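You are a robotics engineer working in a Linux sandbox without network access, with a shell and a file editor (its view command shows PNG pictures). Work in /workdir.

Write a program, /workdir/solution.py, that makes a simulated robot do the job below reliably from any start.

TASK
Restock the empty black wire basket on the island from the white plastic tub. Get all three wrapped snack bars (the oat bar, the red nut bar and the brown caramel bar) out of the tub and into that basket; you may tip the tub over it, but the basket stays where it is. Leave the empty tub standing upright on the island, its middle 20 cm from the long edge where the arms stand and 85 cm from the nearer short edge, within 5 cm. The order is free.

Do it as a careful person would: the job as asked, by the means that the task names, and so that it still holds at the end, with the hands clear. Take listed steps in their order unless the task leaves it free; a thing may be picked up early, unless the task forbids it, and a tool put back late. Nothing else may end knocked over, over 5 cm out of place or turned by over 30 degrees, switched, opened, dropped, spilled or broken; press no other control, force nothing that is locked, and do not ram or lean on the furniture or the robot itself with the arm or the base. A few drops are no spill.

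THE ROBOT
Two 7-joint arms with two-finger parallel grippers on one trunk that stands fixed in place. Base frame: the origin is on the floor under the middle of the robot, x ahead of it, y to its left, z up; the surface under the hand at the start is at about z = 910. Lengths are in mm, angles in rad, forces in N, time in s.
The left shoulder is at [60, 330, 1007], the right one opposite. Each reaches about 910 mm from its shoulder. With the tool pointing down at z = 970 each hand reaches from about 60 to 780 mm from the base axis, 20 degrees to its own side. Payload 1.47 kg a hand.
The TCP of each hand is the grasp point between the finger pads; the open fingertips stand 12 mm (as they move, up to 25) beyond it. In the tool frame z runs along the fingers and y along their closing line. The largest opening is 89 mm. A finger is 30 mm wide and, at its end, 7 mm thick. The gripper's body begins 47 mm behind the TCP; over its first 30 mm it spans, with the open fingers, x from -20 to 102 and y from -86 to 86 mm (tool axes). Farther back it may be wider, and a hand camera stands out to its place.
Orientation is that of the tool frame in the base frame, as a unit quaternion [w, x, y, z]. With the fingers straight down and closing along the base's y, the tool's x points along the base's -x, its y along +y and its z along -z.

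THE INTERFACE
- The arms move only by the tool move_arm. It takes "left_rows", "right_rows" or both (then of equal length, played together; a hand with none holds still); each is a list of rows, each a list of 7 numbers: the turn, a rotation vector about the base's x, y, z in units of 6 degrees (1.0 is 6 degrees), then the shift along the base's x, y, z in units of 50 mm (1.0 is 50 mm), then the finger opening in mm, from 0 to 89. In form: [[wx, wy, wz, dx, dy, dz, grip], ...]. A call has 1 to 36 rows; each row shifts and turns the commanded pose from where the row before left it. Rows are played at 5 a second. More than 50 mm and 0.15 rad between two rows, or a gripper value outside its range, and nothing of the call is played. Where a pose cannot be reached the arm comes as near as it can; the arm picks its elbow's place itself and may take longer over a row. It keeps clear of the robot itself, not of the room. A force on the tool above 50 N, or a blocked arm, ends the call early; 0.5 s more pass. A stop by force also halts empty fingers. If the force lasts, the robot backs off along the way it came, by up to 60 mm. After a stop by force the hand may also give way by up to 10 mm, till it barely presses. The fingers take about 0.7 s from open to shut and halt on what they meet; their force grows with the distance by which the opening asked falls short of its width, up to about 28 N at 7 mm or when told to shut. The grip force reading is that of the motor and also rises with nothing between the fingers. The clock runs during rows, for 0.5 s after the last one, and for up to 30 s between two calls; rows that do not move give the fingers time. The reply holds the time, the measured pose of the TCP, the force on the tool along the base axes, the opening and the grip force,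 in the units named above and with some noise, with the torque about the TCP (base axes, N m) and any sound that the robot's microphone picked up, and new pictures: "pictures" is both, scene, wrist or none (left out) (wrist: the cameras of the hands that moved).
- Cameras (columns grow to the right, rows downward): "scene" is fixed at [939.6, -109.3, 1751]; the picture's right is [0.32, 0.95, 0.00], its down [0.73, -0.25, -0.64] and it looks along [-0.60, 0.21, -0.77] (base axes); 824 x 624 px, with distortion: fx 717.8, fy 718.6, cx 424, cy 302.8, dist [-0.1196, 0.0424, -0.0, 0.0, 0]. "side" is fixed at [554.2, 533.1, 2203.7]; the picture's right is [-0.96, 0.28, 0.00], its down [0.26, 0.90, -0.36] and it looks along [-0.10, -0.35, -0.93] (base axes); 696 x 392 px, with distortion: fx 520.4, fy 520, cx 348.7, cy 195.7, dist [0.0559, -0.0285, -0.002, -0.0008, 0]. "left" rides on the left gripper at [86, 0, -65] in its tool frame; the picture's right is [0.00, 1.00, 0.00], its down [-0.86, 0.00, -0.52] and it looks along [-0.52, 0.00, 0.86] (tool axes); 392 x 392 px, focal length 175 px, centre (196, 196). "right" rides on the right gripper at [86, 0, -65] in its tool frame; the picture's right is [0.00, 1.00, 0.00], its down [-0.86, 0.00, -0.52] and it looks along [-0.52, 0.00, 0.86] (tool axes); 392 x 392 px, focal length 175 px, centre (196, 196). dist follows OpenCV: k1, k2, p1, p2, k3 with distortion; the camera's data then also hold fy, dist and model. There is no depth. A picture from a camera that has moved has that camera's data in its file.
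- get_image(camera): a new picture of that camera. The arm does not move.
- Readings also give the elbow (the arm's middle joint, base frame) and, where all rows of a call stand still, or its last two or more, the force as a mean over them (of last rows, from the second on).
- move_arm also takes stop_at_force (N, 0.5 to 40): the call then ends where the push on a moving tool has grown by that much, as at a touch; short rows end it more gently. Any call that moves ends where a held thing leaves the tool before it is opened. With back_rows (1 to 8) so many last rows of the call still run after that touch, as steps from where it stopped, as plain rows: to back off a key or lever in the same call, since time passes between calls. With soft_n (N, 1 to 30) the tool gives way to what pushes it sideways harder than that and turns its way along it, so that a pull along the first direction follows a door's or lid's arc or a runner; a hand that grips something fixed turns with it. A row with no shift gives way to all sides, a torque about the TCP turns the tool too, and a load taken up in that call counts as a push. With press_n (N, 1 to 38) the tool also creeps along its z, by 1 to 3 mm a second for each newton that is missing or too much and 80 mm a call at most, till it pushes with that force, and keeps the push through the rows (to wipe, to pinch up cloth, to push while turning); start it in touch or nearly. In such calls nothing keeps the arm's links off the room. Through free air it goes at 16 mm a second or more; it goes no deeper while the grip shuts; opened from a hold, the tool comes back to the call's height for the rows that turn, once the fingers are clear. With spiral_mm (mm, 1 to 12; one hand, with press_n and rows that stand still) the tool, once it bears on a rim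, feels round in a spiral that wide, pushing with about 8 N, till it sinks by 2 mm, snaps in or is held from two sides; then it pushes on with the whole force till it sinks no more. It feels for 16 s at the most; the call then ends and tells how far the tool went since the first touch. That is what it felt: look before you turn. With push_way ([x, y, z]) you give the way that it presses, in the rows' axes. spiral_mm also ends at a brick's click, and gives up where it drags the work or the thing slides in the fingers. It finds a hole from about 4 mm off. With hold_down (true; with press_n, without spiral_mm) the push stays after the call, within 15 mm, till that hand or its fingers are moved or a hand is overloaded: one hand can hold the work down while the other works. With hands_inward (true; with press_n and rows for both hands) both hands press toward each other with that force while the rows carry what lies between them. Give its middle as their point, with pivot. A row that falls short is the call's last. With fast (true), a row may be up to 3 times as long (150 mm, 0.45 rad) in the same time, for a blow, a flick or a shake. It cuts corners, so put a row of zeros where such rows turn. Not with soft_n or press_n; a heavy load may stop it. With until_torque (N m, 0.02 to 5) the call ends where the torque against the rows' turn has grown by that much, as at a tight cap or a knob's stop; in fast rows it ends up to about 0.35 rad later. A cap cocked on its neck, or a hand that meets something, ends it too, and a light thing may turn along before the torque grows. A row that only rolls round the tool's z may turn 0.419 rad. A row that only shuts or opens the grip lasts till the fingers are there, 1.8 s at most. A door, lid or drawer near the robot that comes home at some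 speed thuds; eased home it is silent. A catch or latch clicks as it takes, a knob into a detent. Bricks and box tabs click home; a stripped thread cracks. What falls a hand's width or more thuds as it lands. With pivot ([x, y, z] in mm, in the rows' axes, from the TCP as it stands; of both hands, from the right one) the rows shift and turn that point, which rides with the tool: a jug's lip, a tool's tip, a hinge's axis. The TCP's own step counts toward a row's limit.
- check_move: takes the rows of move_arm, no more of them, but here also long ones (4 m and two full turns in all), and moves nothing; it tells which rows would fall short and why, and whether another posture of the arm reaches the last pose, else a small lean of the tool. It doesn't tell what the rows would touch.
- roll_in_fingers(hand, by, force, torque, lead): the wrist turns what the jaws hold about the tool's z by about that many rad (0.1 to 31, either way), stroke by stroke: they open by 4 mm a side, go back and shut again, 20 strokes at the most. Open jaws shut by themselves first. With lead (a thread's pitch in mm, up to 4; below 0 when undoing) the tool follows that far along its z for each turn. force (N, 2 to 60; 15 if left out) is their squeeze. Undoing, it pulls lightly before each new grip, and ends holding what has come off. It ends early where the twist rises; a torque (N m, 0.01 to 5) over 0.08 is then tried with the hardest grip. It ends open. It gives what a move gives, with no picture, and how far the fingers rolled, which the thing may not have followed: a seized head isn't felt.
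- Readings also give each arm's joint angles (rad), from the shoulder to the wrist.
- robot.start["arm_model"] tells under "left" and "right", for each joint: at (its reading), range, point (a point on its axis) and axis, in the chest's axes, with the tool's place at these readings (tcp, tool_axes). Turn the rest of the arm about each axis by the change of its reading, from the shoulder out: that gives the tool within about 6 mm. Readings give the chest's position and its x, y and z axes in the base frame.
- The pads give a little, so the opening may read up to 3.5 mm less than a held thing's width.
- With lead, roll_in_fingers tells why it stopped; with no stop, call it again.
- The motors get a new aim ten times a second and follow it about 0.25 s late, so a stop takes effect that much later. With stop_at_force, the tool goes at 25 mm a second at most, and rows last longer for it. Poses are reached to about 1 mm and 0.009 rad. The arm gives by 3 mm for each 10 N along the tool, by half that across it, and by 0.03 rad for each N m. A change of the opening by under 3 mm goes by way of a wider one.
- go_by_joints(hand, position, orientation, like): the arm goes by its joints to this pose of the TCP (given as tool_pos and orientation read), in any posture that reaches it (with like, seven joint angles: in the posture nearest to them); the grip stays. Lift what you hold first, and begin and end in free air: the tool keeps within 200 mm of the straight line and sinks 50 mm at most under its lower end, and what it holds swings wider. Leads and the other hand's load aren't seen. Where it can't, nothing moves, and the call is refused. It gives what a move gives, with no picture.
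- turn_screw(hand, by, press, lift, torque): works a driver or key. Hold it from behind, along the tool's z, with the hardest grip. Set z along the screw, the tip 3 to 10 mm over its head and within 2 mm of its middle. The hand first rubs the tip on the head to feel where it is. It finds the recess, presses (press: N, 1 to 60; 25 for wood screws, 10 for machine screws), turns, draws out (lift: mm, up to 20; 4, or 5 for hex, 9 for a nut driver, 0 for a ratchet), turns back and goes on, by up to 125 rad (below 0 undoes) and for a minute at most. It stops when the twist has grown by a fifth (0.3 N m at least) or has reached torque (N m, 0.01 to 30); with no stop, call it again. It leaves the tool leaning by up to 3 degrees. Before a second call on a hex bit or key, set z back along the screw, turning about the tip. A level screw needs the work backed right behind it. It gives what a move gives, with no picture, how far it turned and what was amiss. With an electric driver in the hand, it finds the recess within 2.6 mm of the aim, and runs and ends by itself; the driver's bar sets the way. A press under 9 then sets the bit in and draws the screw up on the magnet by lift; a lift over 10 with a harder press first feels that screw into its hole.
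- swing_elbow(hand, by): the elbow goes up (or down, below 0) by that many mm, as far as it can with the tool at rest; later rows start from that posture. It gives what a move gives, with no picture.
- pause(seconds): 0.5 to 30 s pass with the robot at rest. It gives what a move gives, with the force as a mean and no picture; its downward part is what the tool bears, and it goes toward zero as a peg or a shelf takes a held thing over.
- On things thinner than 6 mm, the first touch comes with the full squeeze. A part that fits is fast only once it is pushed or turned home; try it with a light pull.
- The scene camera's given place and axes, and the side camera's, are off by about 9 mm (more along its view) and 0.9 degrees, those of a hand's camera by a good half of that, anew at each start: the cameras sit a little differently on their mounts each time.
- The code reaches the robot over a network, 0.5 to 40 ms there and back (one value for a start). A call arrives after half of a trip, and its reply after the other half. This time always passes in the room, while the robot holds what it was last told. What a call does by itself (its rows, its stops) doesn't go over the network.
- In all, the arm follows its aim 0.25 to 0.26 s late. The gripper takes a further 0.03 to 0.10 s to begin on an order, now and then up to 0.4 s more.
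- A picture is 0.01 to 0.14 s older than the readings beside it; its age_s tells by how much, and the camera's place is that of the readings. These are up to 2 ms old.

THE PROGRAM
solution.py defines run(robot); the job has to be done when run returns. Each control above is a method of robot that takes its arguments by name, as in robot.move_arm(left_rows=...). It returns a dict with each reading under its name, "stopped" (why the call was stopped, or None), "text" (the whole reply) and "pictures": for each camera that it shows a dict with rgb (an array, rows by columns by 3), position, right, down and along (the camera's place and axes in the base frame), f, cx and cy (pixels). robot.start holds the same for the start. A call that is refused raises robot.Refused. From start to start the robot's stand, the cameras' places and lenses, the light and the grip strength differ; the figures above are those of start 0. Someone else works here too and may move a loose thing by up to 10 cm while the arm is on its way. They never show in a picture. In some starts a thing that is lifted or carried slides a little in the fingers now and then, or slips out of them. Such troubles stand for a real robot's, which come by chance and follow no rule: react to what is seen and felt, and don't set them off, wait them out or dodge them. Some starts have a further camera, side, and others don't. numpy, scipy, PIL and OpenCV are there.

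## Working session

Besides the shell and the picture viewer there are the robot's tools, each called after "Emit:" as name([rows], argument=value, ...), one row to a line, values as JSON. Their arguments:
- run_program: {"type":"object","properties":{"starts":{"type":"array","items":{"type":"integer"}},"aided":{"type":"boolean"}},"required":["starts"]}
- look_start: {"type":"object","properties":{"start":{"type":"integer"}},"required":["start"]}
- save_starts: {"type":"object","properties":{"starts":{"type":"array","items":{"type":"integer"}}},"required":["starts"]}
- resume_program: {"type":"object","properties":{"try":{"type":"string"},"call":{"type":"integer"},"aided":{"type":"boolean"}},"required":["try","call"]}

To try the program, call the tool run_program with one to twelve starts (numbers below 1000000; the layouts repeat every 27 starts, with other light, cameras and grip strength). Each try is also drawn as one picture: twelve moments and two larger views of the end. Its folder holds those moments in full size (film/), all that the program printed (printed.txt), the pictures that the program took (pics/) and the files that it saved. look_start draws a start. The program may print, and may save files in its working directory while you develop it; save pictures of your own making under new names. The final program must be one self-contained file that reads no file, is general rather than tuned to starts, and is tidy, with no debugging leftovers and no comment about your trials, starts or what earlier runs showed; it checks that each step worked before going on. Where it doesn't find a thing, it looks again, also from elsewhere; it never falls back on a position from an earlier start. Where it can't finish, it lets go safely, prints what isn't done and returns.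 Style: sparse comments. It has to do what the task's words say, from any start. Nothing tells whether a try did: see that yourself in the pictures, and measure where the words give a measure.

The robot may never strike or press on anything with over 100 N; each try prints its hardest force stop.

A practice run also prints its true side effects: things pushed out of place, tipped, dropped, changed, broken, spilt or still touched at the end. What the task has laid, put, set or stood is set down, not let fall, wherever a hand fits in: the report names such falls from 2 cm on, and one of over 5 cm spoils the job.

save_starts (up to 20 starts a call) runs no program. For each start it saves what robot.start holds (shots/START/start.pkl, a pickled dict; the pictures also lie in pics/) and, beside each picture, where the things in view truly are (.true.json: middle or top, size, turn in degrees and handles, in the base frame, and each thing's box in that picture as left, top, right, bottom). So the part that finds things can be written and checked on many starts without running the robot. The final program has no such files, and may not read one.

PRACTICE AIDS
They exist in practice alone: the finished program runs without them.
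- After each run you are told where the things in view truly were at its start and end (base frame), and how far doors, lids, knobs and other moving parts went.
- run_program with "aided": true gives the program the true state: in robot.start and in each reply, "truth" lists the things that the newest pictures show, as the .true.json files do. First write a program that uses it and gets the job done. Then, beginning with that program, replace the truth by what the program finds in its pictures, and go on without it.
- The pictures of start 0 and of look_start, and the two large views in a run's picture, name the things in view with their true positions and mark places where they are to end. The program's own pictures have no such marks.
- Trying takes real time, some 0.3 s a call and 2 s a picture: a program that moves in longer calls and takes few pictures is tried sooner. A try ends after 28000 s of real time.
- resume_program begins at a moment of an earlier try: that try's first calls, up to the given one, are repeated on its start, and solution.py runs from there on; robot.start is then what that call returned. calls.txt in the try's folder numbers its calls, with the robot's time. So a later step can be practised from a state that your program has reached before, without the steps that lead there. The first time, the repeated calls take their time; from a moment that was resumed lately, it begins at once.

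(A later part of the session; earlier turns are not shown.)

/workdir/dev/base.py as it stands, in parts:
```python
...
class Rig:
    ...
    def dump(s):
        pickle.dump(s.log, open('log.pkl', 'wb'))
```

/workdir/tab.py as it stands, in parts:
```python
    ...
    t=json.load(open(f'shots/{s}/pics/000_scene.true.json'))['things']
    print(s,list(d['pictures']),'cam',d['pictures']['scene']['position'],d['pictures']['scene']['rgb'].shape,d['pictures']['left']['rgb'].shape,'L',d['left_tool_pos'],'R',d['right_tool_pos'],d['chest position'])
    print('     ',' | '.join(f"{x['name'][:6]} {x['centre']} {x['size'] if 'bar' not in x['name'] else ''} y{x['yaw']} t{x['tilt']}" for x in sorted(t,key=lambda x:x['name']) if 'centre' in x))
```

View /workdir/pics/a.png

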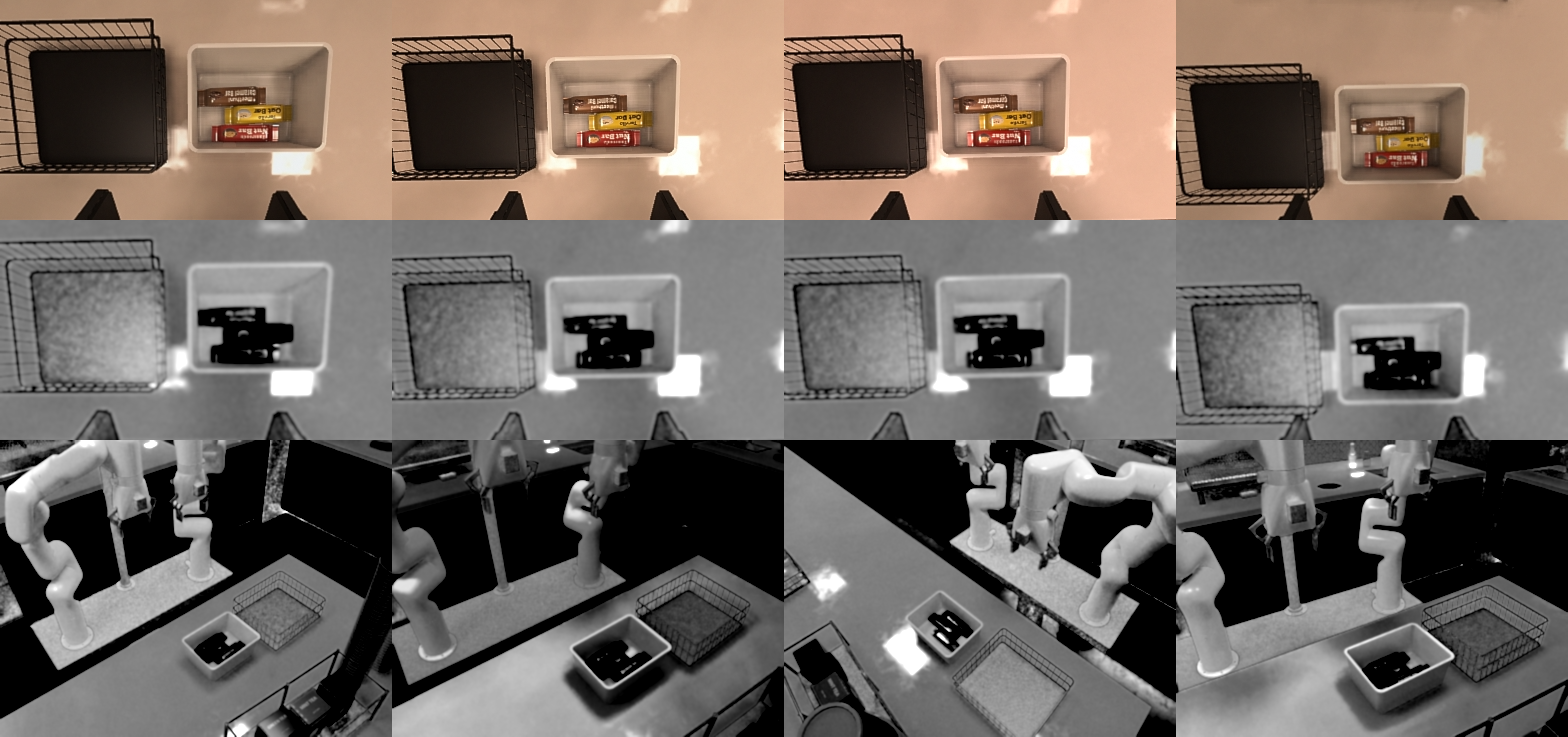

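View /workdir/pics/b.png

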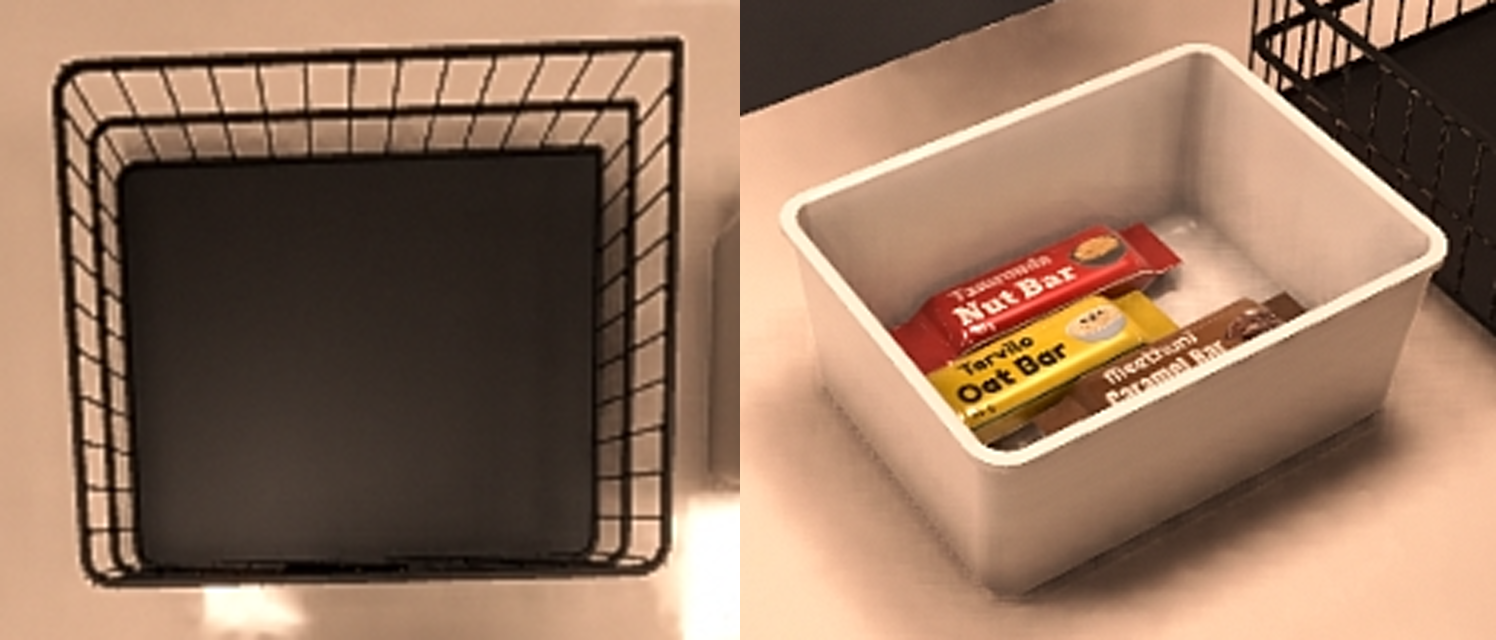

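```bash
cd /workdir; cat > dev/p0_head.py <<'E'
"""Tips the snack bars from the tub into the wire basket and stands the empty tub at its place."""
import itertools

import cv2
import numpy as np
from scipy.spatial.transform import Rotation

TABLE = 910.0
TUB = np.array([200.0, 150.0, 85.0])
BASKET = np.array([260.0, 220.0, 90.0])
BAR = np.array([125.0, 34.0, 21.0])
DRAFT = 5.0
FROM_LONG_EDGE, FROM_SHORT_EDGE = 200.0, 850.0
RNG = np.random.default_rng(0)


# ---------------------------------------------------------------- geometry (4x4 poses, mm, degrees)

def twist(d):
    """Poses from rows of [shift, rotation vector]."""
    d = np.asarray(d, float)
    out = np.zeros(d.shape[:-1] + (4, 4))
    out[..., :3, :3] = Rotation.from_rotvec(np.radians(d[..., 3:])).as_matrix()
    out[..., :3, 3] = d[..., :3]
    out[..., 3, 3] = 1
    return out


def shift(x, y, z):
    return twist([x, y, z, 0, 0, 0])


def turn(axis, angle):
    return twist([0, 0, 0] + [angle * (a == axis) for a in "xyz"])


def standing(x, y, yaw, lift=0.0):
    return twist([x, y, TABLE + lift, 0, 0, yaw])


def inv(pose):
    return np.linalg.inv(pose)


def place(pose, points):
    return np.asarray(points) @ np.swapaxes(pose[..., :3, :3], -1, -2) + (
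        pose[..., None, :3, 3] if np.ndim(points) > 1 else pose[..., :3, 3])


def yaw_of(pose):
    return np.degrees(np.arctan2(pose[1, 0], pose[0, 0]))


def tilt_of(pose):
    return np.degrees(np.arccos(np.clip(pose[2, 2], -1, 1)))


def wrap(angle, period=360.0):
    return (angle + period / 2) % period - period / 2


def gap(a, b):
    """Distance and angle between two poses."""
    angle = Rotation.from_matrix(a[:3, :3].T @ b[:3, :3]).magnitude()
    return np.linalg.norm(a[:3, 3] - b[:3, 3]), np.degrees(angle)


def between(a, b, count):
    """Poses along the straight way from a (left out) to b."""
    spin = Rotation.from_matrix(b[:3, :3] @ a[:3, :3].T).as_rotvec(degrees=True)
    part = np.arange(1, count + 1)[:, None] / count
    out = twist(part * np.r_[0, 0, 0, spin]) @ a
    out[:, :3, 3] = a[:3, 3] + part * (b[:3, 3] - a[:3, 3])
    return out


def ring(length, width, radius, z, step):
    """Points, tangents and outward normals round a rounded rectangle."""
    points, normals = [], []
    for k in range(4):
        n = np.array([np.cos(k * np.pi / 2), np.sin(k * np.pi / 2), 0]).round()
        t = np.array([-n[1], n[0], 0])
        out, along = (length / 2, width / 2) if k % 2 == 0 else (width / 2, length / 2)
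        count = int(np.ceil(2 * (along - radius) / step))
        for s in (np.arange(count) + 0.5) / count * 2 - 1:
            points.append(n * out + t * s * (along - radius))
            normals.append(n)
        count = int(np.ceil(2 * radius / step))
        for a in (np.arange(count) + 0.5) / count * np.pi / 2:
            normals.append(n * np.cos(a) + t * np.sin(a))
            points.append(n * (out - radius) + t * (along - radius) + radius * normals[-1])
    normals = np.array(normals)
    return np.array(points) + [0, 0, z], np.cross([0, 0, 1], normals), normals


def grid(*axes):
    return np.array(list(itertools.product(*axes)), float)

E
cat > dev/p1_vision.py <<'E'

# ---------------------------------------------------------------- pictures

def blur(image, sigma):
    return cv2.GaussianBlur(image, (0, 0), sigma)


def sample(image, u, v):
    return cv2.remap(image, u.astype(np.float32), v.astype(np.float32), cv2.INTER_LINEAR)


class View:
    """A picture with its camera, its oriented edges and its pale and dark regions."""

    def __init__(self, picture, tool=None, opening=0.0):
        self.rgb = np.asarray(picture["rgb"], np.float32)[..., :3]
        self.eye = np.array(picture["position"], float)
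        self.axes = np.array([picture[k] for k in ("right", "down", "along")], float)
        self.focal = np.array([picture["f"], picture.get("fy", picture["f"])], float)
        self.centre = np.array([picture["cx"], picture["cy"]], float) - 0.5
        self.dist = picture.get("dist")
        self.free = np.ones(self.rgb.shape[:2], np.float32)
        if tool is not None:
            self._hide_hand(tool, opening)
        soft = blur(self.rgb, 0.7)
        lit = soft[self.free > 0]
        level = lit.mean(1)
        low, high = np.percentile(level, [72, 92])
        self.white = np.median(lit[(level >= low) & (level <= high)], 0)
        self.tone = soft / np.maximum(self.white, 1)
        self.thin = self._thin_edges()
        self.maps = {}

    def _hide_hand(self, tool, opening):
        hidden = [grid([-45, 30], [-70, 70], [-62, -40])]
        for side in (-1, 1):
            inner = opening / 2
            tip = grid([-19, 19], [inner - 5, inner + 13], [30 - opening * 0.14])
            root = grid([-22, 22], [inner - 5, inner + 32], [-18])
            links = grid([-22, 22], [0, inner + 55], [-55])
            hidden += [np.r_[tip, root] * [1, side, 1], np.r_[root, links] * [1, side, 1]]
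        for corners in hidden:
            u, v, _ = self.project(place(tool, corners))
            cv2.fillConvexPoly(self.free, cv2.convexHull(np.c_[u, v].astype(np.int32)), 0)

    def _thin_edges(self):
        light = np.log(self.tone.mean(2) + 0.15)
        tint = blur(np.log((self.tone[..., 2] + 0.2) / (self.tone[..., 0] + 0.2)), 0.9) * 2.5
        slopes = [cv2.Sobel(c, cv2.CV_32F, 1, 0) / 8 + 1j * cv2.Sobel(c, cv2.CV_32F, 0, 1) / 8
                  for c in (light, tint)]
        double = sum(g * g for g in slopes)
        size = np.sqrt(np.abs(double)).astype(np.float32)
        across = np.exp(0.5j * np.angle(double))
        v, u = np.indices(size.shape)
        crest = size >= np.maximum(sample(size, u + across.real, v + across.imag),
                                   sample(size, u - across.real, v - across.imag))
        floor = max(0.012, 3 * np.percentile(size, 35))
        field = crest * self.free * size ** 2 / (size ** 2 + floor ** 2) * across ** 2
        return np.dstack([field.real, field.imag]).astype(np.float32)

    def features(self, sigma):
        if sigma not in self.maps:
            edges = blur(self.thin, sigma) * np.float32(sigma * 2.5)
            edges /= np.maximum(1, np.linalg.norm(edges, axis=2, keepdims=True)) ** 0.7
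            shade = np.clip((self.tone.min(2) - 0.42) / 0.2, -1, 1)
            self.maps[sigma] = np.dstack([edges, blur(shade, 0.5 * sigma) * self.free, self.free])
        return self.maps[sigma]

    def project(self, points):
        local = (points - self.eye).astype(np.float32) @ self.axes.T.astype(np.float32)
        depth = np.maximum(local[..., 2], 5)
        x, y = local[..., 0] / depth, local[..., 1] / depth
        if self.dist is not None:
            k1, k2, p1, p2, k3 = (float(k) for k in self.dist)
            x, y = np.clip(x, -1.2, 1.2), np.clip(y, -1.2, 1.2)
            r = x * x + y * y
            grow = 1 + r * (k1 + r * (k2 + r * k3))
            x, y = (x * grow + 2 * p1 * x * y + p2 * (r + 2 * x * x),
                    y * grow + 2 * p2 * x * y + p1 * (r + 2 * y * y))
        u = np.where(local[..., 2] > 5, x * float(self.focal[0]) + float(self.centre[0]), -1e4)
        return u, y * float(self.focal[1]) + float(self.centre[1]), depth


# ---------------------------------------------------------------- shapes and their fit

class Shape:
    """Edge points with tangents, and patches that look pale (1) or dark (-1)."""

    def __init__(self, points, tangents, patches, shades):
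        self.points, self.tangents = points, tangents
        self.patches, self.shades = patches, np.asarray(shades, np.float32)

    def weights(self, eyes):
        return np.ones((len(eyes), len(self.points)))

    def match(self, view, poses, slack, shaded=True):
        """For each pose: how well the part in view fits, and how large a part that is."""
        if len(poses) > 4000:
            parts = [self.match(view, poses[i:i + 4000], slack, shaded) for i in range(0, len(poses), 4000)]
            return np.concatenate(parts, 1)
        distance = np.linalg.norm(poses[:, :3, 3].mean(0) + [0, 0, 50] - view.eye)
        maps = view.features(2 ** int(np.clip(np.round(np.log2(slack * view.focal[0] / distance)), 0, 4)))
        u, v, _ = view.project(place(poses, self.points))
        u2, v2, _ = view.project(place(poses, self.points + 2 * self.tangents))
        du, dv = u2 - u, v2 - v
        seen = sample(maps, u, v)
        along = (seen[..., 0] * (dv * dv - du * du) - seen[..., 1] * 2 * du * dv) / (du * du + dv * dv + 1e-3)
        eyes = np.einsum("mi,mij->mj", view.eye - poses[:, :3, 3], poses[:, :3, :3])
        weight = self.weights(eyes) * seen[..., 3]
        quality = (weight * np.maximum(along, -0.3)).sum(1) / (weight.sum(1) + 1e-3)
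        if shaded:
            seen = sample(maps, *view.project(place(poses, self.patches))[:2])
            agree = (seen[..., 2] * self.shades).sum(1) / (seen[..., 3].sum(1) + 1)
            quality += 0.4 * (agree - 0.8)
        return np.array([quality, weight.sum(1) / len(self.points)])

    def score(self, views, poses, slack, shaded=True):
        matches = (self.match(view, poses, slack, shaded) for view in views)
        return sum((quality - 0.15) * np.sqrt(part) for quality, part in matches)

    def quality(self, views, pose, shaded=True):
        quality, part = np.array([self.match(view, pose[None], 1.2, shaded)[:, 0] for view in views]).T
        return (quality * part).sum() / max(part.sum(), 0.2)


class TubShape(Shape):
    def __init__(self, step):
        outer = ring(TUB[0], TUB[1], 14, TUB[2], step)
        inner = ring(TUB[0] - 10, TUB[1] - 10, 9, TUB[2], step)
        foot = ring(TUB[0] - 18, TUB[1] - 18, 12, 0, step)
        posts = grid([-1, 1], [-1, 1], np.arange(10, 80, step))
        self.signs = posts[:, :2]
        inset = 12 - posts[:, 2:] * np.tan(np.radians(DRAFT))
        upright = np.c_[self.signs * (TUB[:2] / 2 - inset), posts[:, 2]]
        slope = np.c_[self.signs * np.tan(np.radians(DRAFT)), np.ones(len(posts))]
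        self.walls = outer[2], foot[2]
        self.rings = outer[0], inner[0], foot[0]
        band = ring(TUB[0] - 5, TUB[1] - 5, 11, TUB[2], 2 * step)[0]
        super().__init__(np.r_[outer[0], inner[0], foot[0], upright], np.r_[outer[1], inner[1], foot[1], slope],
                         band, np.ones(len(band)))

    def weights(self, eyes):
        above, below = eyes[:, 2:] > TUB[2], eyes[:, 2:] < 0
        rise = np.tan(np.radians(DRAFT)) * eyes[:, 2:]
        outer, inner, foot = self.rings
        faces_rim = eyes @ self.walls[0].T - (outer * self.walls[0]).sum(1) + 9 > rise
        faces_foot = eyes @ self.walls[1].T - (foot * self.walls[1]).sum(1) > rise
        faces = eyes[:, None, :2] * self.signs - (TUB[:2] / 2 - 9) > rise[..., None]
        return np.c_[above | faces_rim, above * np.ones(len(inner)), 0.5 * (below | faces_foot),
                     0.5 * (faces[..., 0] != faces[..., 1])]


def basket_shape(step):
    rings = [ring(256, 216, 12, 88, step), ring(245, 205, 12, 46, step), ring(237, 197, 12, 2, step)]
    floor = grid([-95, -45, 45, 95], [-78, -26, 26, 78], [5])
    return Shape(np.concatenate([r[0] for r in rings]), np.concatenate([r[1] for r in rings]),
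                 floor, -np.ones(len(floor)))


def corner_shape():
    """The island's corner: its short edge along x, its long edge along -y."""
    short, long = grid(np.arange(15, 420, 15), [0], [0]), grid([0], -np.arange(15, 900, 20), [0])
    inward = np.r_[np.tile([0, -14, 0], (len(short), 1)), np.tile([14, 0, 0], (len(long), 1))]
    points = np.r_[short, long]
    return Shape(points, np.abs(inward[:, [1, 0, 2]]) / 14, np.r_[points + inward, points - inward],
                 np.repeat([1, -1], len(points)))


TUB_SHAPES = TubShape(30), TubShape(6)
BASKET_SHAPES = basket_shape(40), basket_shape(12)
CORNER_SHAPES = (corner_shape(),) * 2
FLAT = np.array([1, 1, 0, 0, 0, 1.0])


def climb(score, spread, slacks, count=160):
    """Evolution search for the twist that scores best, from blurred edges to sharp ones."""
    live = np.flatnonzero(spread)
    mean, cover = np.zeros(len(live)), np.diag(np.asarray(spread, float)[live] ** 2)
    tried = np.zeros((count, 6))
    for slack in slacks:
        tried[:, live] = RNG.multivariate_normal(mean, cover, count)
        best = tried[np.argsort(-score(tried, slack))[:count // 8]][:, live]
        cover = 0.35 * cover + 0.65 * (best - mean).T @ (best - mean) / len(best)
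        mean = best.mean(0)
    tried[0, live] = mean
    return tried[0]


def refine(shape, views, pose, spread, slacks=(6, 6, 4, 3, 2, 2, 1.2, 1.2, 1.2, 1.2)):
    pivot = shift(*place(pose, [0, 0, 60]))
    local = inv(pivot) @ pose
    step = climb(lambda d, slack: shape.score(views, pivot @ twist(d) @ local, slack), spread, slacks)
    return pivot @ twist(step) @ local


def best_of(shapes, views, guesses, spread, keep):
    """Refines the best few distinct guesses; gives the best pose and its quality."""
    order = np.argsort(-shapes[0].score(views, guesses, 8))[:40 * keep]
    outlines = np.sort(place(guesses[order], grid([-90, 90], [-70, 70], [85])), 1)
    chosen = []
    for k, outline in enumerate(outlines):
        if len(chosen) < keep and all(np.abs(outline - outlines[c]).max() > 20 for c in chosen):
            chosen.append(k)
    rough = np.array([refine(shapes[0], views, guesses[order[k]], spread, (8, 8, 6, 4, 4, 3, 2, 2)) for k in chosen])
    rough = rough[np.argsort(-shapes[1].score(views, rough, 2))[:1 + keep // 10]]
    fine = np.array([refine(shapes[1], views, pose, spread / 2.5, (3, 3, 2, 2) + (1.2,) * 6) for pose in rough])
    pose = fine[np.argmax(shapes[1].score(views, fine, 1.2))]
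    return pose, shapes[1].quality(views, pose)


def find_standing(shapes, views, middle, reach, yaws=range(0, 180, 10)):
    xs, ys = (np.arange(m - r, m + r + 1, 14) for m, r in zip(middle, reach))
    guesses = twist(grid(xs, ys, [TABLE], [0], [0], yaws))
    return best_of(shapes, views, guesses, FLAT * [7, 7, 0, 0, 0, 4], 4)


def align(view, known, spread):
    """The error of a camera's given place, from things whose poses are known."""
    def score(d, slack):
        fit = sum(shape.score([view], twist(d) @ pose, slack, False) for shape, pose in known)
        return fit - 0.004 * (d ** 2).sum(1) / spread ** 2
    slacks = spread * np.array([0.6, 0.6, 0.4, 0.3, 0.2, 0.15, 0.1, 0.1, 0.05, 0.05, 0.05, 0.05])
    return -climb(score, [spread] * 3 + [0] * 3, slacks, 240)[:3]

E
cat > dev/util.py <<'E'
import pickle,sys,time,json,glob
for f in sorted(glob.glob('/workdir/dev/p[0-9]_*.py')): exec(compile(open(f).read(),f,'exec'))
np.set_printoptions(precision=2,suppress=True,linewidth=200)
def toolpose(r,h):
    q=r[h+'_orientation']; T=np.eye(4); T[:3,:3]=Rotation.from_quat([q[1],q[2],q[3],q[0]]).as_matrix(); T[:3,3]=r[h+'_tool_pos']; return T
def mkview(r,c):
    return View(r['pictures'][c], toolpose(r,c), r[c+'_gripper_width']) if c in('left','right') else View(r['pictures'][c])
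def truth(r,name):
    t=[t for t in r['truth'] if t['name']==name and 'centre' in t]; return t[0] if t else None
def draw(view,items,S=2,mask=True):
    im=view.rgb[...,::-1].copy()
    if mask: im[...,0]+= (1-view.free)*60
    im=cv2.resize(np.clip(im,0,255).astype(np.uint8),None,fx=S,fy=S,interpolation=cv2.INTER_CUBIC)
    for shape,pose in items:
        u,v,_=view.project(place(pose,shape.points)); w=shape.weights(place(inv(pose),view.eye)[None])[0]
        for a,b,c in zip(u,v,w):
            if c>0 and abs(a)<3000 and abs(b)<3000: cv2.circle(im,(int((a+.5)*S),int((b+.5)*S)),1,(0,255,0) if c>.7 else (255,255,0),-1)
    return im
def tile(ims,cols,name):
    h=max(i.shape[0] for i in ims); w=max(i.shape[1] for i in ims); W=np.zeros((h*((len(ims)+cols-1)//cols),w*cols,3),np.uint8)
    for k,i in enumerate(ims): W[k//cols*h:k//cols*h+i.shape[0],k%cols*w:k%cols*w+i.shape[1]]=i
    cv2.imwrite(name,W)
E
cat > dev/t1.py <<'E'
exec(open('/workdir/dev/util.py').read())
ims=[]
for s in range(11,23):
    L=pickle.load(open(f'runs/006_start{s}/log.pkl','rb'))
    t0=time.time()
    a,b,c=mkview(L[1],'left'),mkview(L[2],'left'),mkview(L[3],'left')
    tb=np.array(truth(L[1],'cookie basket')['centre']); tt=np.array(truth(L[2],'white tub')['centre'])
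    B,qb=find_standing(BASKET_SHAPES,[a],(600,200),(200,300))
    T,qt=find_standing(TUB_SHAPES,[b],(600,0),(200,300))
    T2,qt2=find_standing(TUB_SHAPES,[c],T[:2,3],(120,120))
    C,qc=find_standing(CORNER_SHAPES,[a],(330,650),(200,300),range(-16,17,4))
    print(s,'B',B[:2,3]-tb[:2],round(wrap(yaw_of(B)-90,180),1),round(qb,2),'T',T[:2,3]-tt[:2],round(wrap(yaw_of(T)-90,180),1),round(qt,2),'T2',T2[:2,3]-tt[:2],round(wrap(yaw_of(T2)-90,180),1),round(qt2,2),'C',C[:2,3]-tb[:2]+[230,-340],round(yaw_of(C),1),round(qc,2),round(time.time()-t0,1))
    if s in(13,17): ims+=[draw(a,[(BASKET_SHAPES[1],B),(CORNER_SHAPES[1],C),(TUB_SHAPES[1],T)]),draw(c,[(TUB_SHAPES[1],T2)])]
tile(ims,2,'pics/a.png')
E
python3 dev/t1.py
```

```text
11 B [ 2.66 -4.06] 0.1 0.65 T [ 1.13 -0.96] -0.1 0.85 T2 [ 1.95 -2.91] -0.1 0.67 C [ 4.3  -7.26] -0.2 0.95 0.9
12 B [  7.24 -10.32] -0.3 0.65 T [ 7.01 -5.67] -0.6 0.67 T2 [ 6.18 -7.93] -0.2 0.72 C [ 4.34 -2.38] -0.1 0.94 0.9
13 B [10.79 -7.11] -0.9 0.48 T [ 9.29 -8.65] -0.5 0.59 T2 [ 9.84 -0.75] -0.3 0.51 C [0.82 8.71] -0.4 0.85 0.8
14 B [-2.22 -7.91] 0.1 0.6 T [ 0.15 -4.73] -0.0 0.68 T2 [ 1.12 -5.51] -0.3 0.67 C [-3.9  -0.81] -0.1 0.94 0.8
15 B [ 3.74 -4.92] 0.1 0.63 T [-0.6  -4.24] 0.1 0.78 T2 [-1.97 -6.79] 0.1 0.67 C [ 1.15 -7.58] 0.0 0.85 0.8
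16 B [26.61 15.35] 89.9 0.45 T [ 15.4  -12.22] -0.5 0.49 T2 [16.74 -8.95] -0.5 0.41 C [5.79 7.41] -0.7 1.0 0.8
17 B [-3.11 -1.43] 0.5 0.62 T [-4.07  1.95] 0.4 0.73 T2 [ -4.64 -20.54] 0.2 0.49 C [-2.1  -9.37] 0.3 0.95 0.8
18 B [ 1.59 -4.58] 0.0 0.58 T [ 2.33 -3.32] -0.2 0.73 T2 [ 4.94 -7.55] -0.4 0.66 C [-1.33 -2.03] 0.1 0.81 0.8
19 B [2.1  1.37] -0.1 0.5 T [5.74 0.05] -0.2 0.68 T2 [5.33 0.58] 0.0 0.67 C [-0.87  9.31] 0.2 0.95 0.8
20 B [ -4.3  -11.05] 0.3 0.56 T [-2.35 -8.48] -0.0 0.68 T2 [-1.95 -8.17] 0.2 0.66 C [-7.29 -5.15] 0.0 0.83 0.8
21 B [-5.03  4.17] 0.3 0.63 T [-6.18  7.54] 0.2 0.75 T2 [-4.17  2.55] 0.3 0.66 C [-4.91 -0.03] 0.1 0.9 0.8
22 B [ 0.23 -3.15] -0.1 0.47 T [-7.68  1.57] -0.2 0.49 T2 [-1.93  0.36] -0.6 0.47 C [-13.16  11.85] -0.0 0.93 0.8
```

View /workdir/pics/a.png

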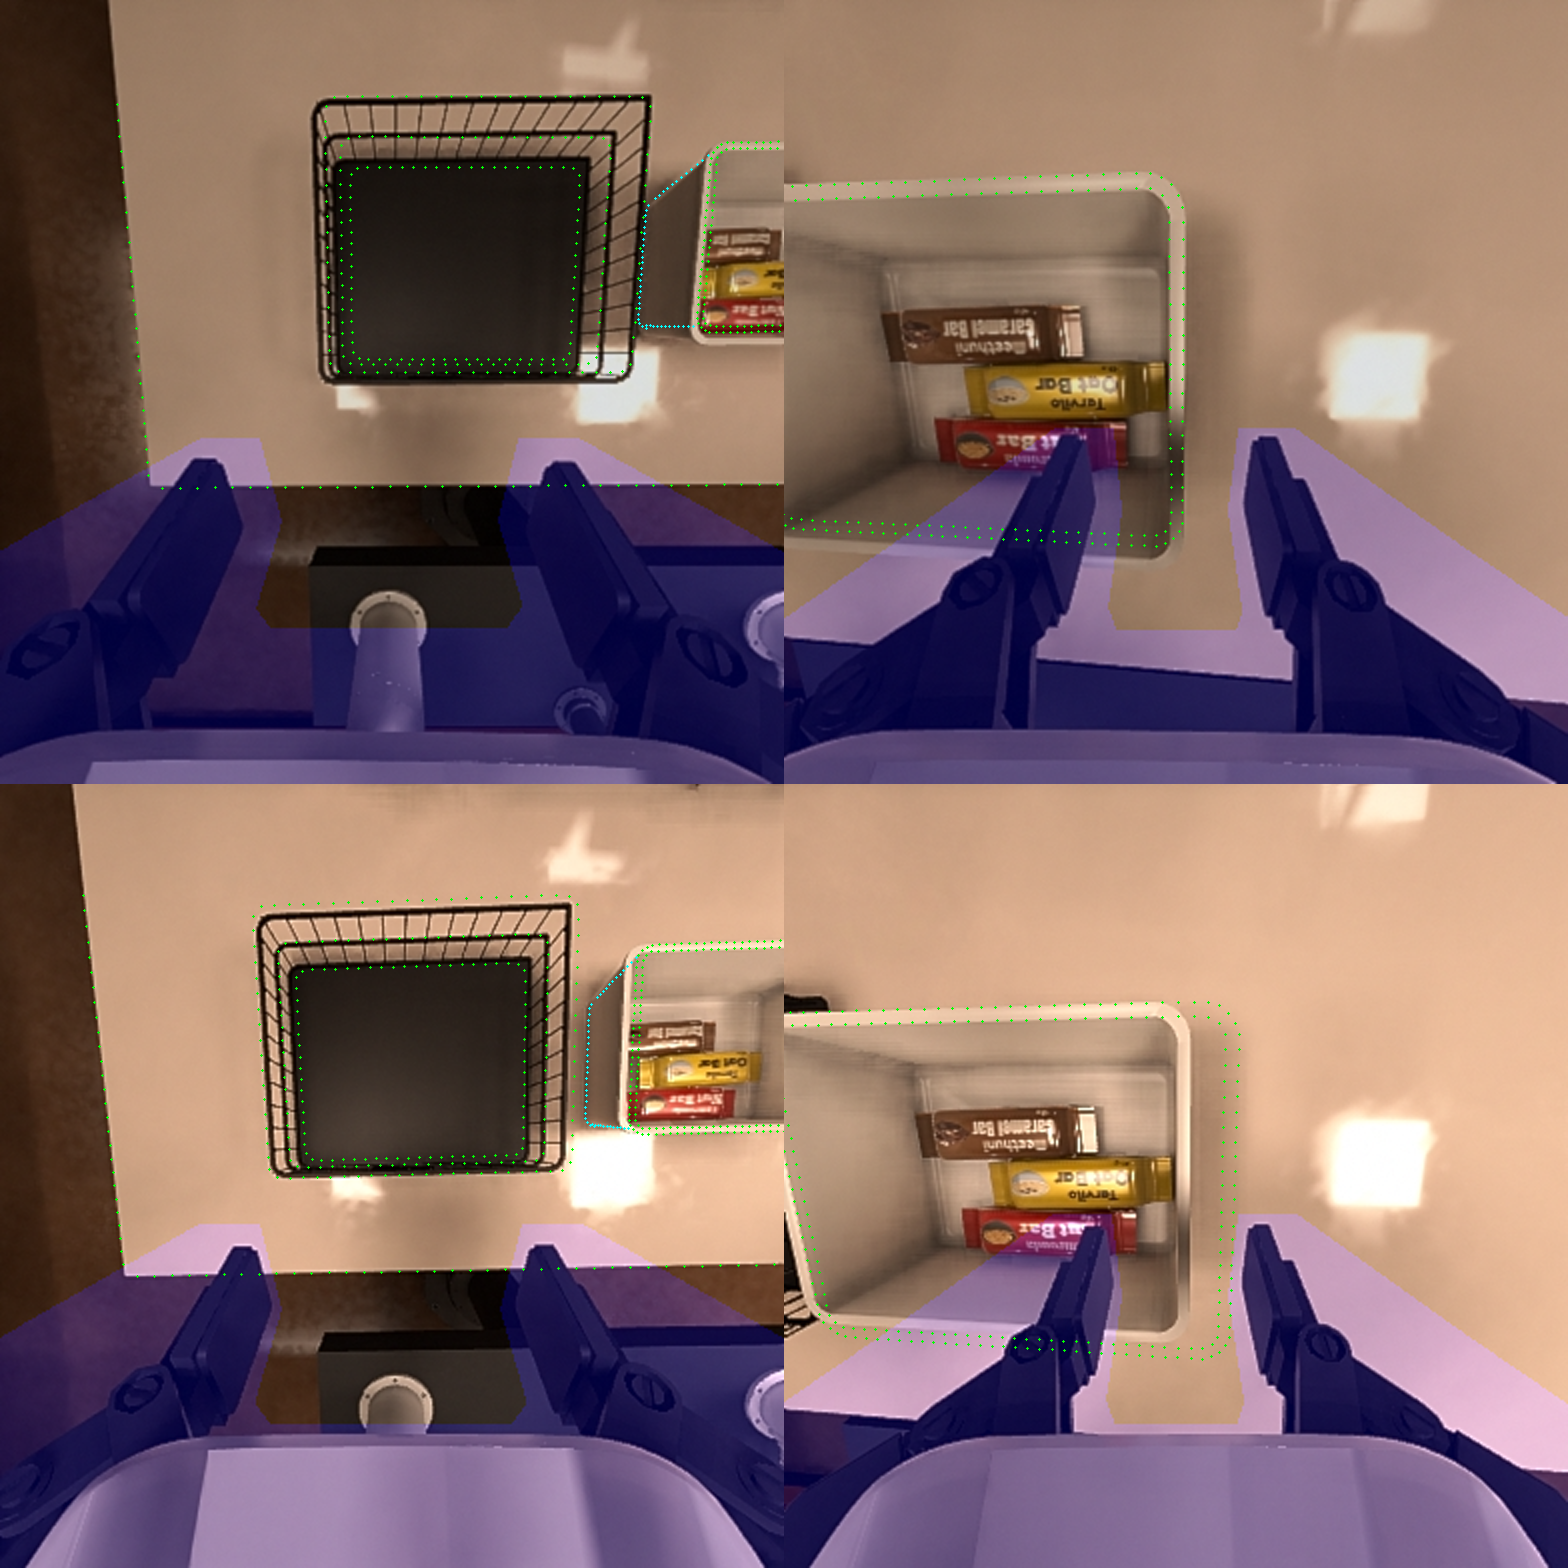

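```bash
cd /workdir; cat > dev/t2.py <<'E'
exec(open('/workdir/dev/util.py').read())
def campose(v):
    C=np.eye(4); C[:3,:3]=v.axes.T; C[:3,3]=v.eye; return C
def apply(v,d):
    C=campose(v)@twist(d); v.axes=C[:3,:3].T; v.eye=C[:3,3]
out={}; allv=[]
for s in range(11,23):
    L=pickle.load(open(f'runs/006_start{s}/log.pkl','rb'))
    b=truth(L[1],'cookie basket')['centre']; B=standing(b[0],b[1],90); T=standing(b[0]-1,b[1]-280,90); C=standing(b[0]-230,b[1]+340,0)
    vs=[mkview(L[i],'left') for i in(1,2,3)]
    items=[[(BASKET_SHAPES[1],B),(TUB_SHAPES[1],T),(CORNER_SHAPES[1],C)],[(BASKET_SHAPES[1],B),(TUB_SHAPES[1],T)],[(TUB_SHAPES[1],T)]]
    def score(d,slack):
        tot=0
        for v,it in zip(vs,items):
            Cm=campose(v); M=Cm@inv(twist(d))@inv(Cm)
            for sh,P in it: tot=tot+sh.score([v],M@P,slack,False)
        return tot
    ds=[climb(score,[6,6,10,.5,.5,.5],[8,8,6,6,4,4,3,3,2,2,2]+[1.2]*12,300) for k in range(2)]
    d=ds[np.argmax(score(np.array(ds),1.2))]
    for v in vs: apply(v,d)
    print(s,d,np.abs(ds[0]-ds[1]).max().round(1),[round(sh.quality([v],P),2) for v,it in zip(vs,items) for sh,P in it])
    out[s]=d; allv.append((vs,B,T))
pickle.dump(out,open('dev/camtrue.pkl','wb'))
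def scan(name,key,z0,l0,w0,r,idx):
    best=[]
    for z in z0:
      for l in l0:
        p,t,_=ring(l,l-w0,r,z,8); sh=Shape(p,t,p,np.ones(len(p)))
        best.append((np.mean([sh.match(x[0][i],x[key][None],1.,False)[0,0] for x in allv for i in idx]),z,l))
    print(name,[(round(a,2),z,l) for a,z,l in sorted(best)[::-1][:6]])
scan('top',1,range(80,96,2),range(246,268,2),40,12,(0,1))
scan('mid',1,range(36,58,2),range(236,256,2),40,12,(0,1))
scan('flo',1,range(0,12,2),range(226,246,2),40,12,(0,1))
scan('rimo',2,range(82,88),range(198,205),50,14,(1,2))
scan('rimi',2,range(82,88),range(186,195),50,9,(1,2))
scan('foot',2,[0,2],range(172,196,2),50,12,(0,1))
ims=[]
for s in (13,17):
    L=pickle.load(open(f'runs/006_start{s}/log.pkl','rb'))
    v=mkview(L[-1],'left'); v=mkview(L[2],'left'); apply(v,out[s]); tool=toolpose(L[2],'left')
    S=6; im=cv2.resize((np.clip(v.rgb[...,::-1]/255,0,1)**.5*255).astype(np.uint8),None,fx=S,fy=S,interpolation=cv2.INTER_CUBIC)
    for sd in(-1,1):
        for P,col in ((grid([15],[44.5*sd],np.arange(-25,13,4)+1),(0,255,0)),(grid([15],[51.5*sd],np.arange(-25,13,4)+1),(0,255,255)),(grid([-15],[44.5*sd],np.arange(-25,13,4)+1),(0,0,255)),(grid(np.arange(-15,16,5),[44.5*sd],[12]),(255,0,0))):
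            u,vv,_=v.project(place(tool,P))
            for a,b in zip(u,vv): cv2.circle(im,(int((a+.5)*S),int((b+.5)*S)),2,col,-1)
    ims.append(im[215*S:330*S,70*S:320*S])
tile(ims,1,'pics/a.png')
E
python3 dev/t2.py
```

```text
11 [-2.66  5.53 -4.1   0.4  -0.07 -0.03] 0.0 [np.float64(0.58), np.float64(0.48), np.float64(0.93), np.float64(0.47), np.float64(0.67), np.float64(0.7)]
12 [-1.8   4.61  4.15 -0.01 -0.32 -0.26] 0.0 [np.float64(0.59), np.float64(0.59), np.float64(0.92), np.float64(0.47), np.float64(0.8), np.float64(0.55)]
13 [-0.67  3.56 11.82  0.16  0.07 -0.36] 0.0 [np.float64(0.55), np.float64(0.39), np.float64(0.83), np.float64(0.59), np.float64(0.65), np.float64(0.71)]
14 [ 0.08  0.03  3.81  0.41 -0.33 -0.19] 0.0 [np.float64(0.57), np.float64(0.48), np.float64(0.91), np.float64(0.51), np.float64(0.79), np.float64(0.51)]
15 [ 0.16 -4.23  0.21 -0.78 -0.74 -0.11] 0.0 [np.float64(0.61), np.float64(0.55), np.float64(0.91), np.float64(0.46), np.float64(0.81), np.float64(0.49)]
16 [-2.47  6.45 16.94 -0.08 -0.25 -0.74] 0.0 [np.float64(0.52), np.float64(0.44), np.float64(0.97), np.float64(0.56), np.float64(0.78), np.float64(0.57)]
17 [-2.33  0.36 -8.04  0.34  0.01  0.38] 0.1 [np.float64(0.54), np.float64(0.44), np.float64(0.93), np.float64(0.52), np.float64(0.65), np.float64(0.76)]
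18 [-8.82  5.19  3.11  0.62  0.66  0.08] 6.5 [np.float64(0.55), np.float64(0.4), np.float64(0.78), np.float64(0.57), np.float64(0.68), np.float64(0.75)]
19 [-0.1   3.11  5.7   0.15  0.45  0.28] 0.0 [np.float64(0.53), np.float64(0.44), np.float64(0.91), np.float64(0.43), np.float64(0.67), np.float64(0.7)]
20 [-8.13 -1.14  2.7   0.61  0.14  0.18] 0.0 [np.float64(0.54), np.float64(0.39), np.float64(0.81), np.float64(0.59), np.float64(0.65), np.float64(0.71)]
21 [ 6.56  0.31 -5.02  0.74 -0.13  0.09] 0.0 [np.float64(0.56), np.float64(0.5), np.float64(0.9), np.float64(0.54), np.float64(0.74), np.float64(0.56)]
22 [ 4.18 -8.08 11.6   0.07 -0.24 -0.08] 0.0 [np.float64(0.55), np.float64(0.44), np.float64(0.91), np.float64(0.39), np.float64(0.74), np.float64(0.41)]
top [(np.float64(0.83), 82, 258), (np.float64(0.82), 84, 258), (np.float64(0.81), 80, 258), (np.float64(0.8), 84, 256), (np.float64(0.8), 80, 260), (np.float64(0.8), 82, 260)]
mid [(np.float64(0.69), 56, 242), (np.float64(0.69), 40, 254), (np.float64(0.69), 42, 254), (np.float64(0.68), 54, 244), (np.float64(0.68), 54, 242), (np.float64(0.68), 38, 254)]
flo [(np.float64(0.6), 6, 244), (np.float64(0.6), 8, 244), (np.float64(0.59), 8, 242), (np.float64(0.56), 4, 244), (np.float64(0.56), 10, 242), (np.float64(0.56), 6, 242)]
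rimo [(np.float64(0.64), 85, 201), (np.float64(0.63), 84, 201), (np.float64(0.63), 86, 200), (np.float64(0.62), 84, 202), (np.float64(0.62), 83, 202), (np.float64(0.61), 85, 200)]
rimi [(np.float64(0.69), 83, 191), (np.float64(0.68), 82, 192), (np.float64(0.68), 84, 190), (np.float64(0.67), 82, 191), (np.float64(0.66), 85, 190), (np.float64(0.65), 84, 191)]
foot [(np.float64(0.48), 0, 178), (np.float64(0.47), 0, 180), (np.float64(0.46), 0, 176), (np.float64(0.45), 0, 182), (np.float64(0.45), 2, 176), (np.float64(0.45), 2, 178)]
```

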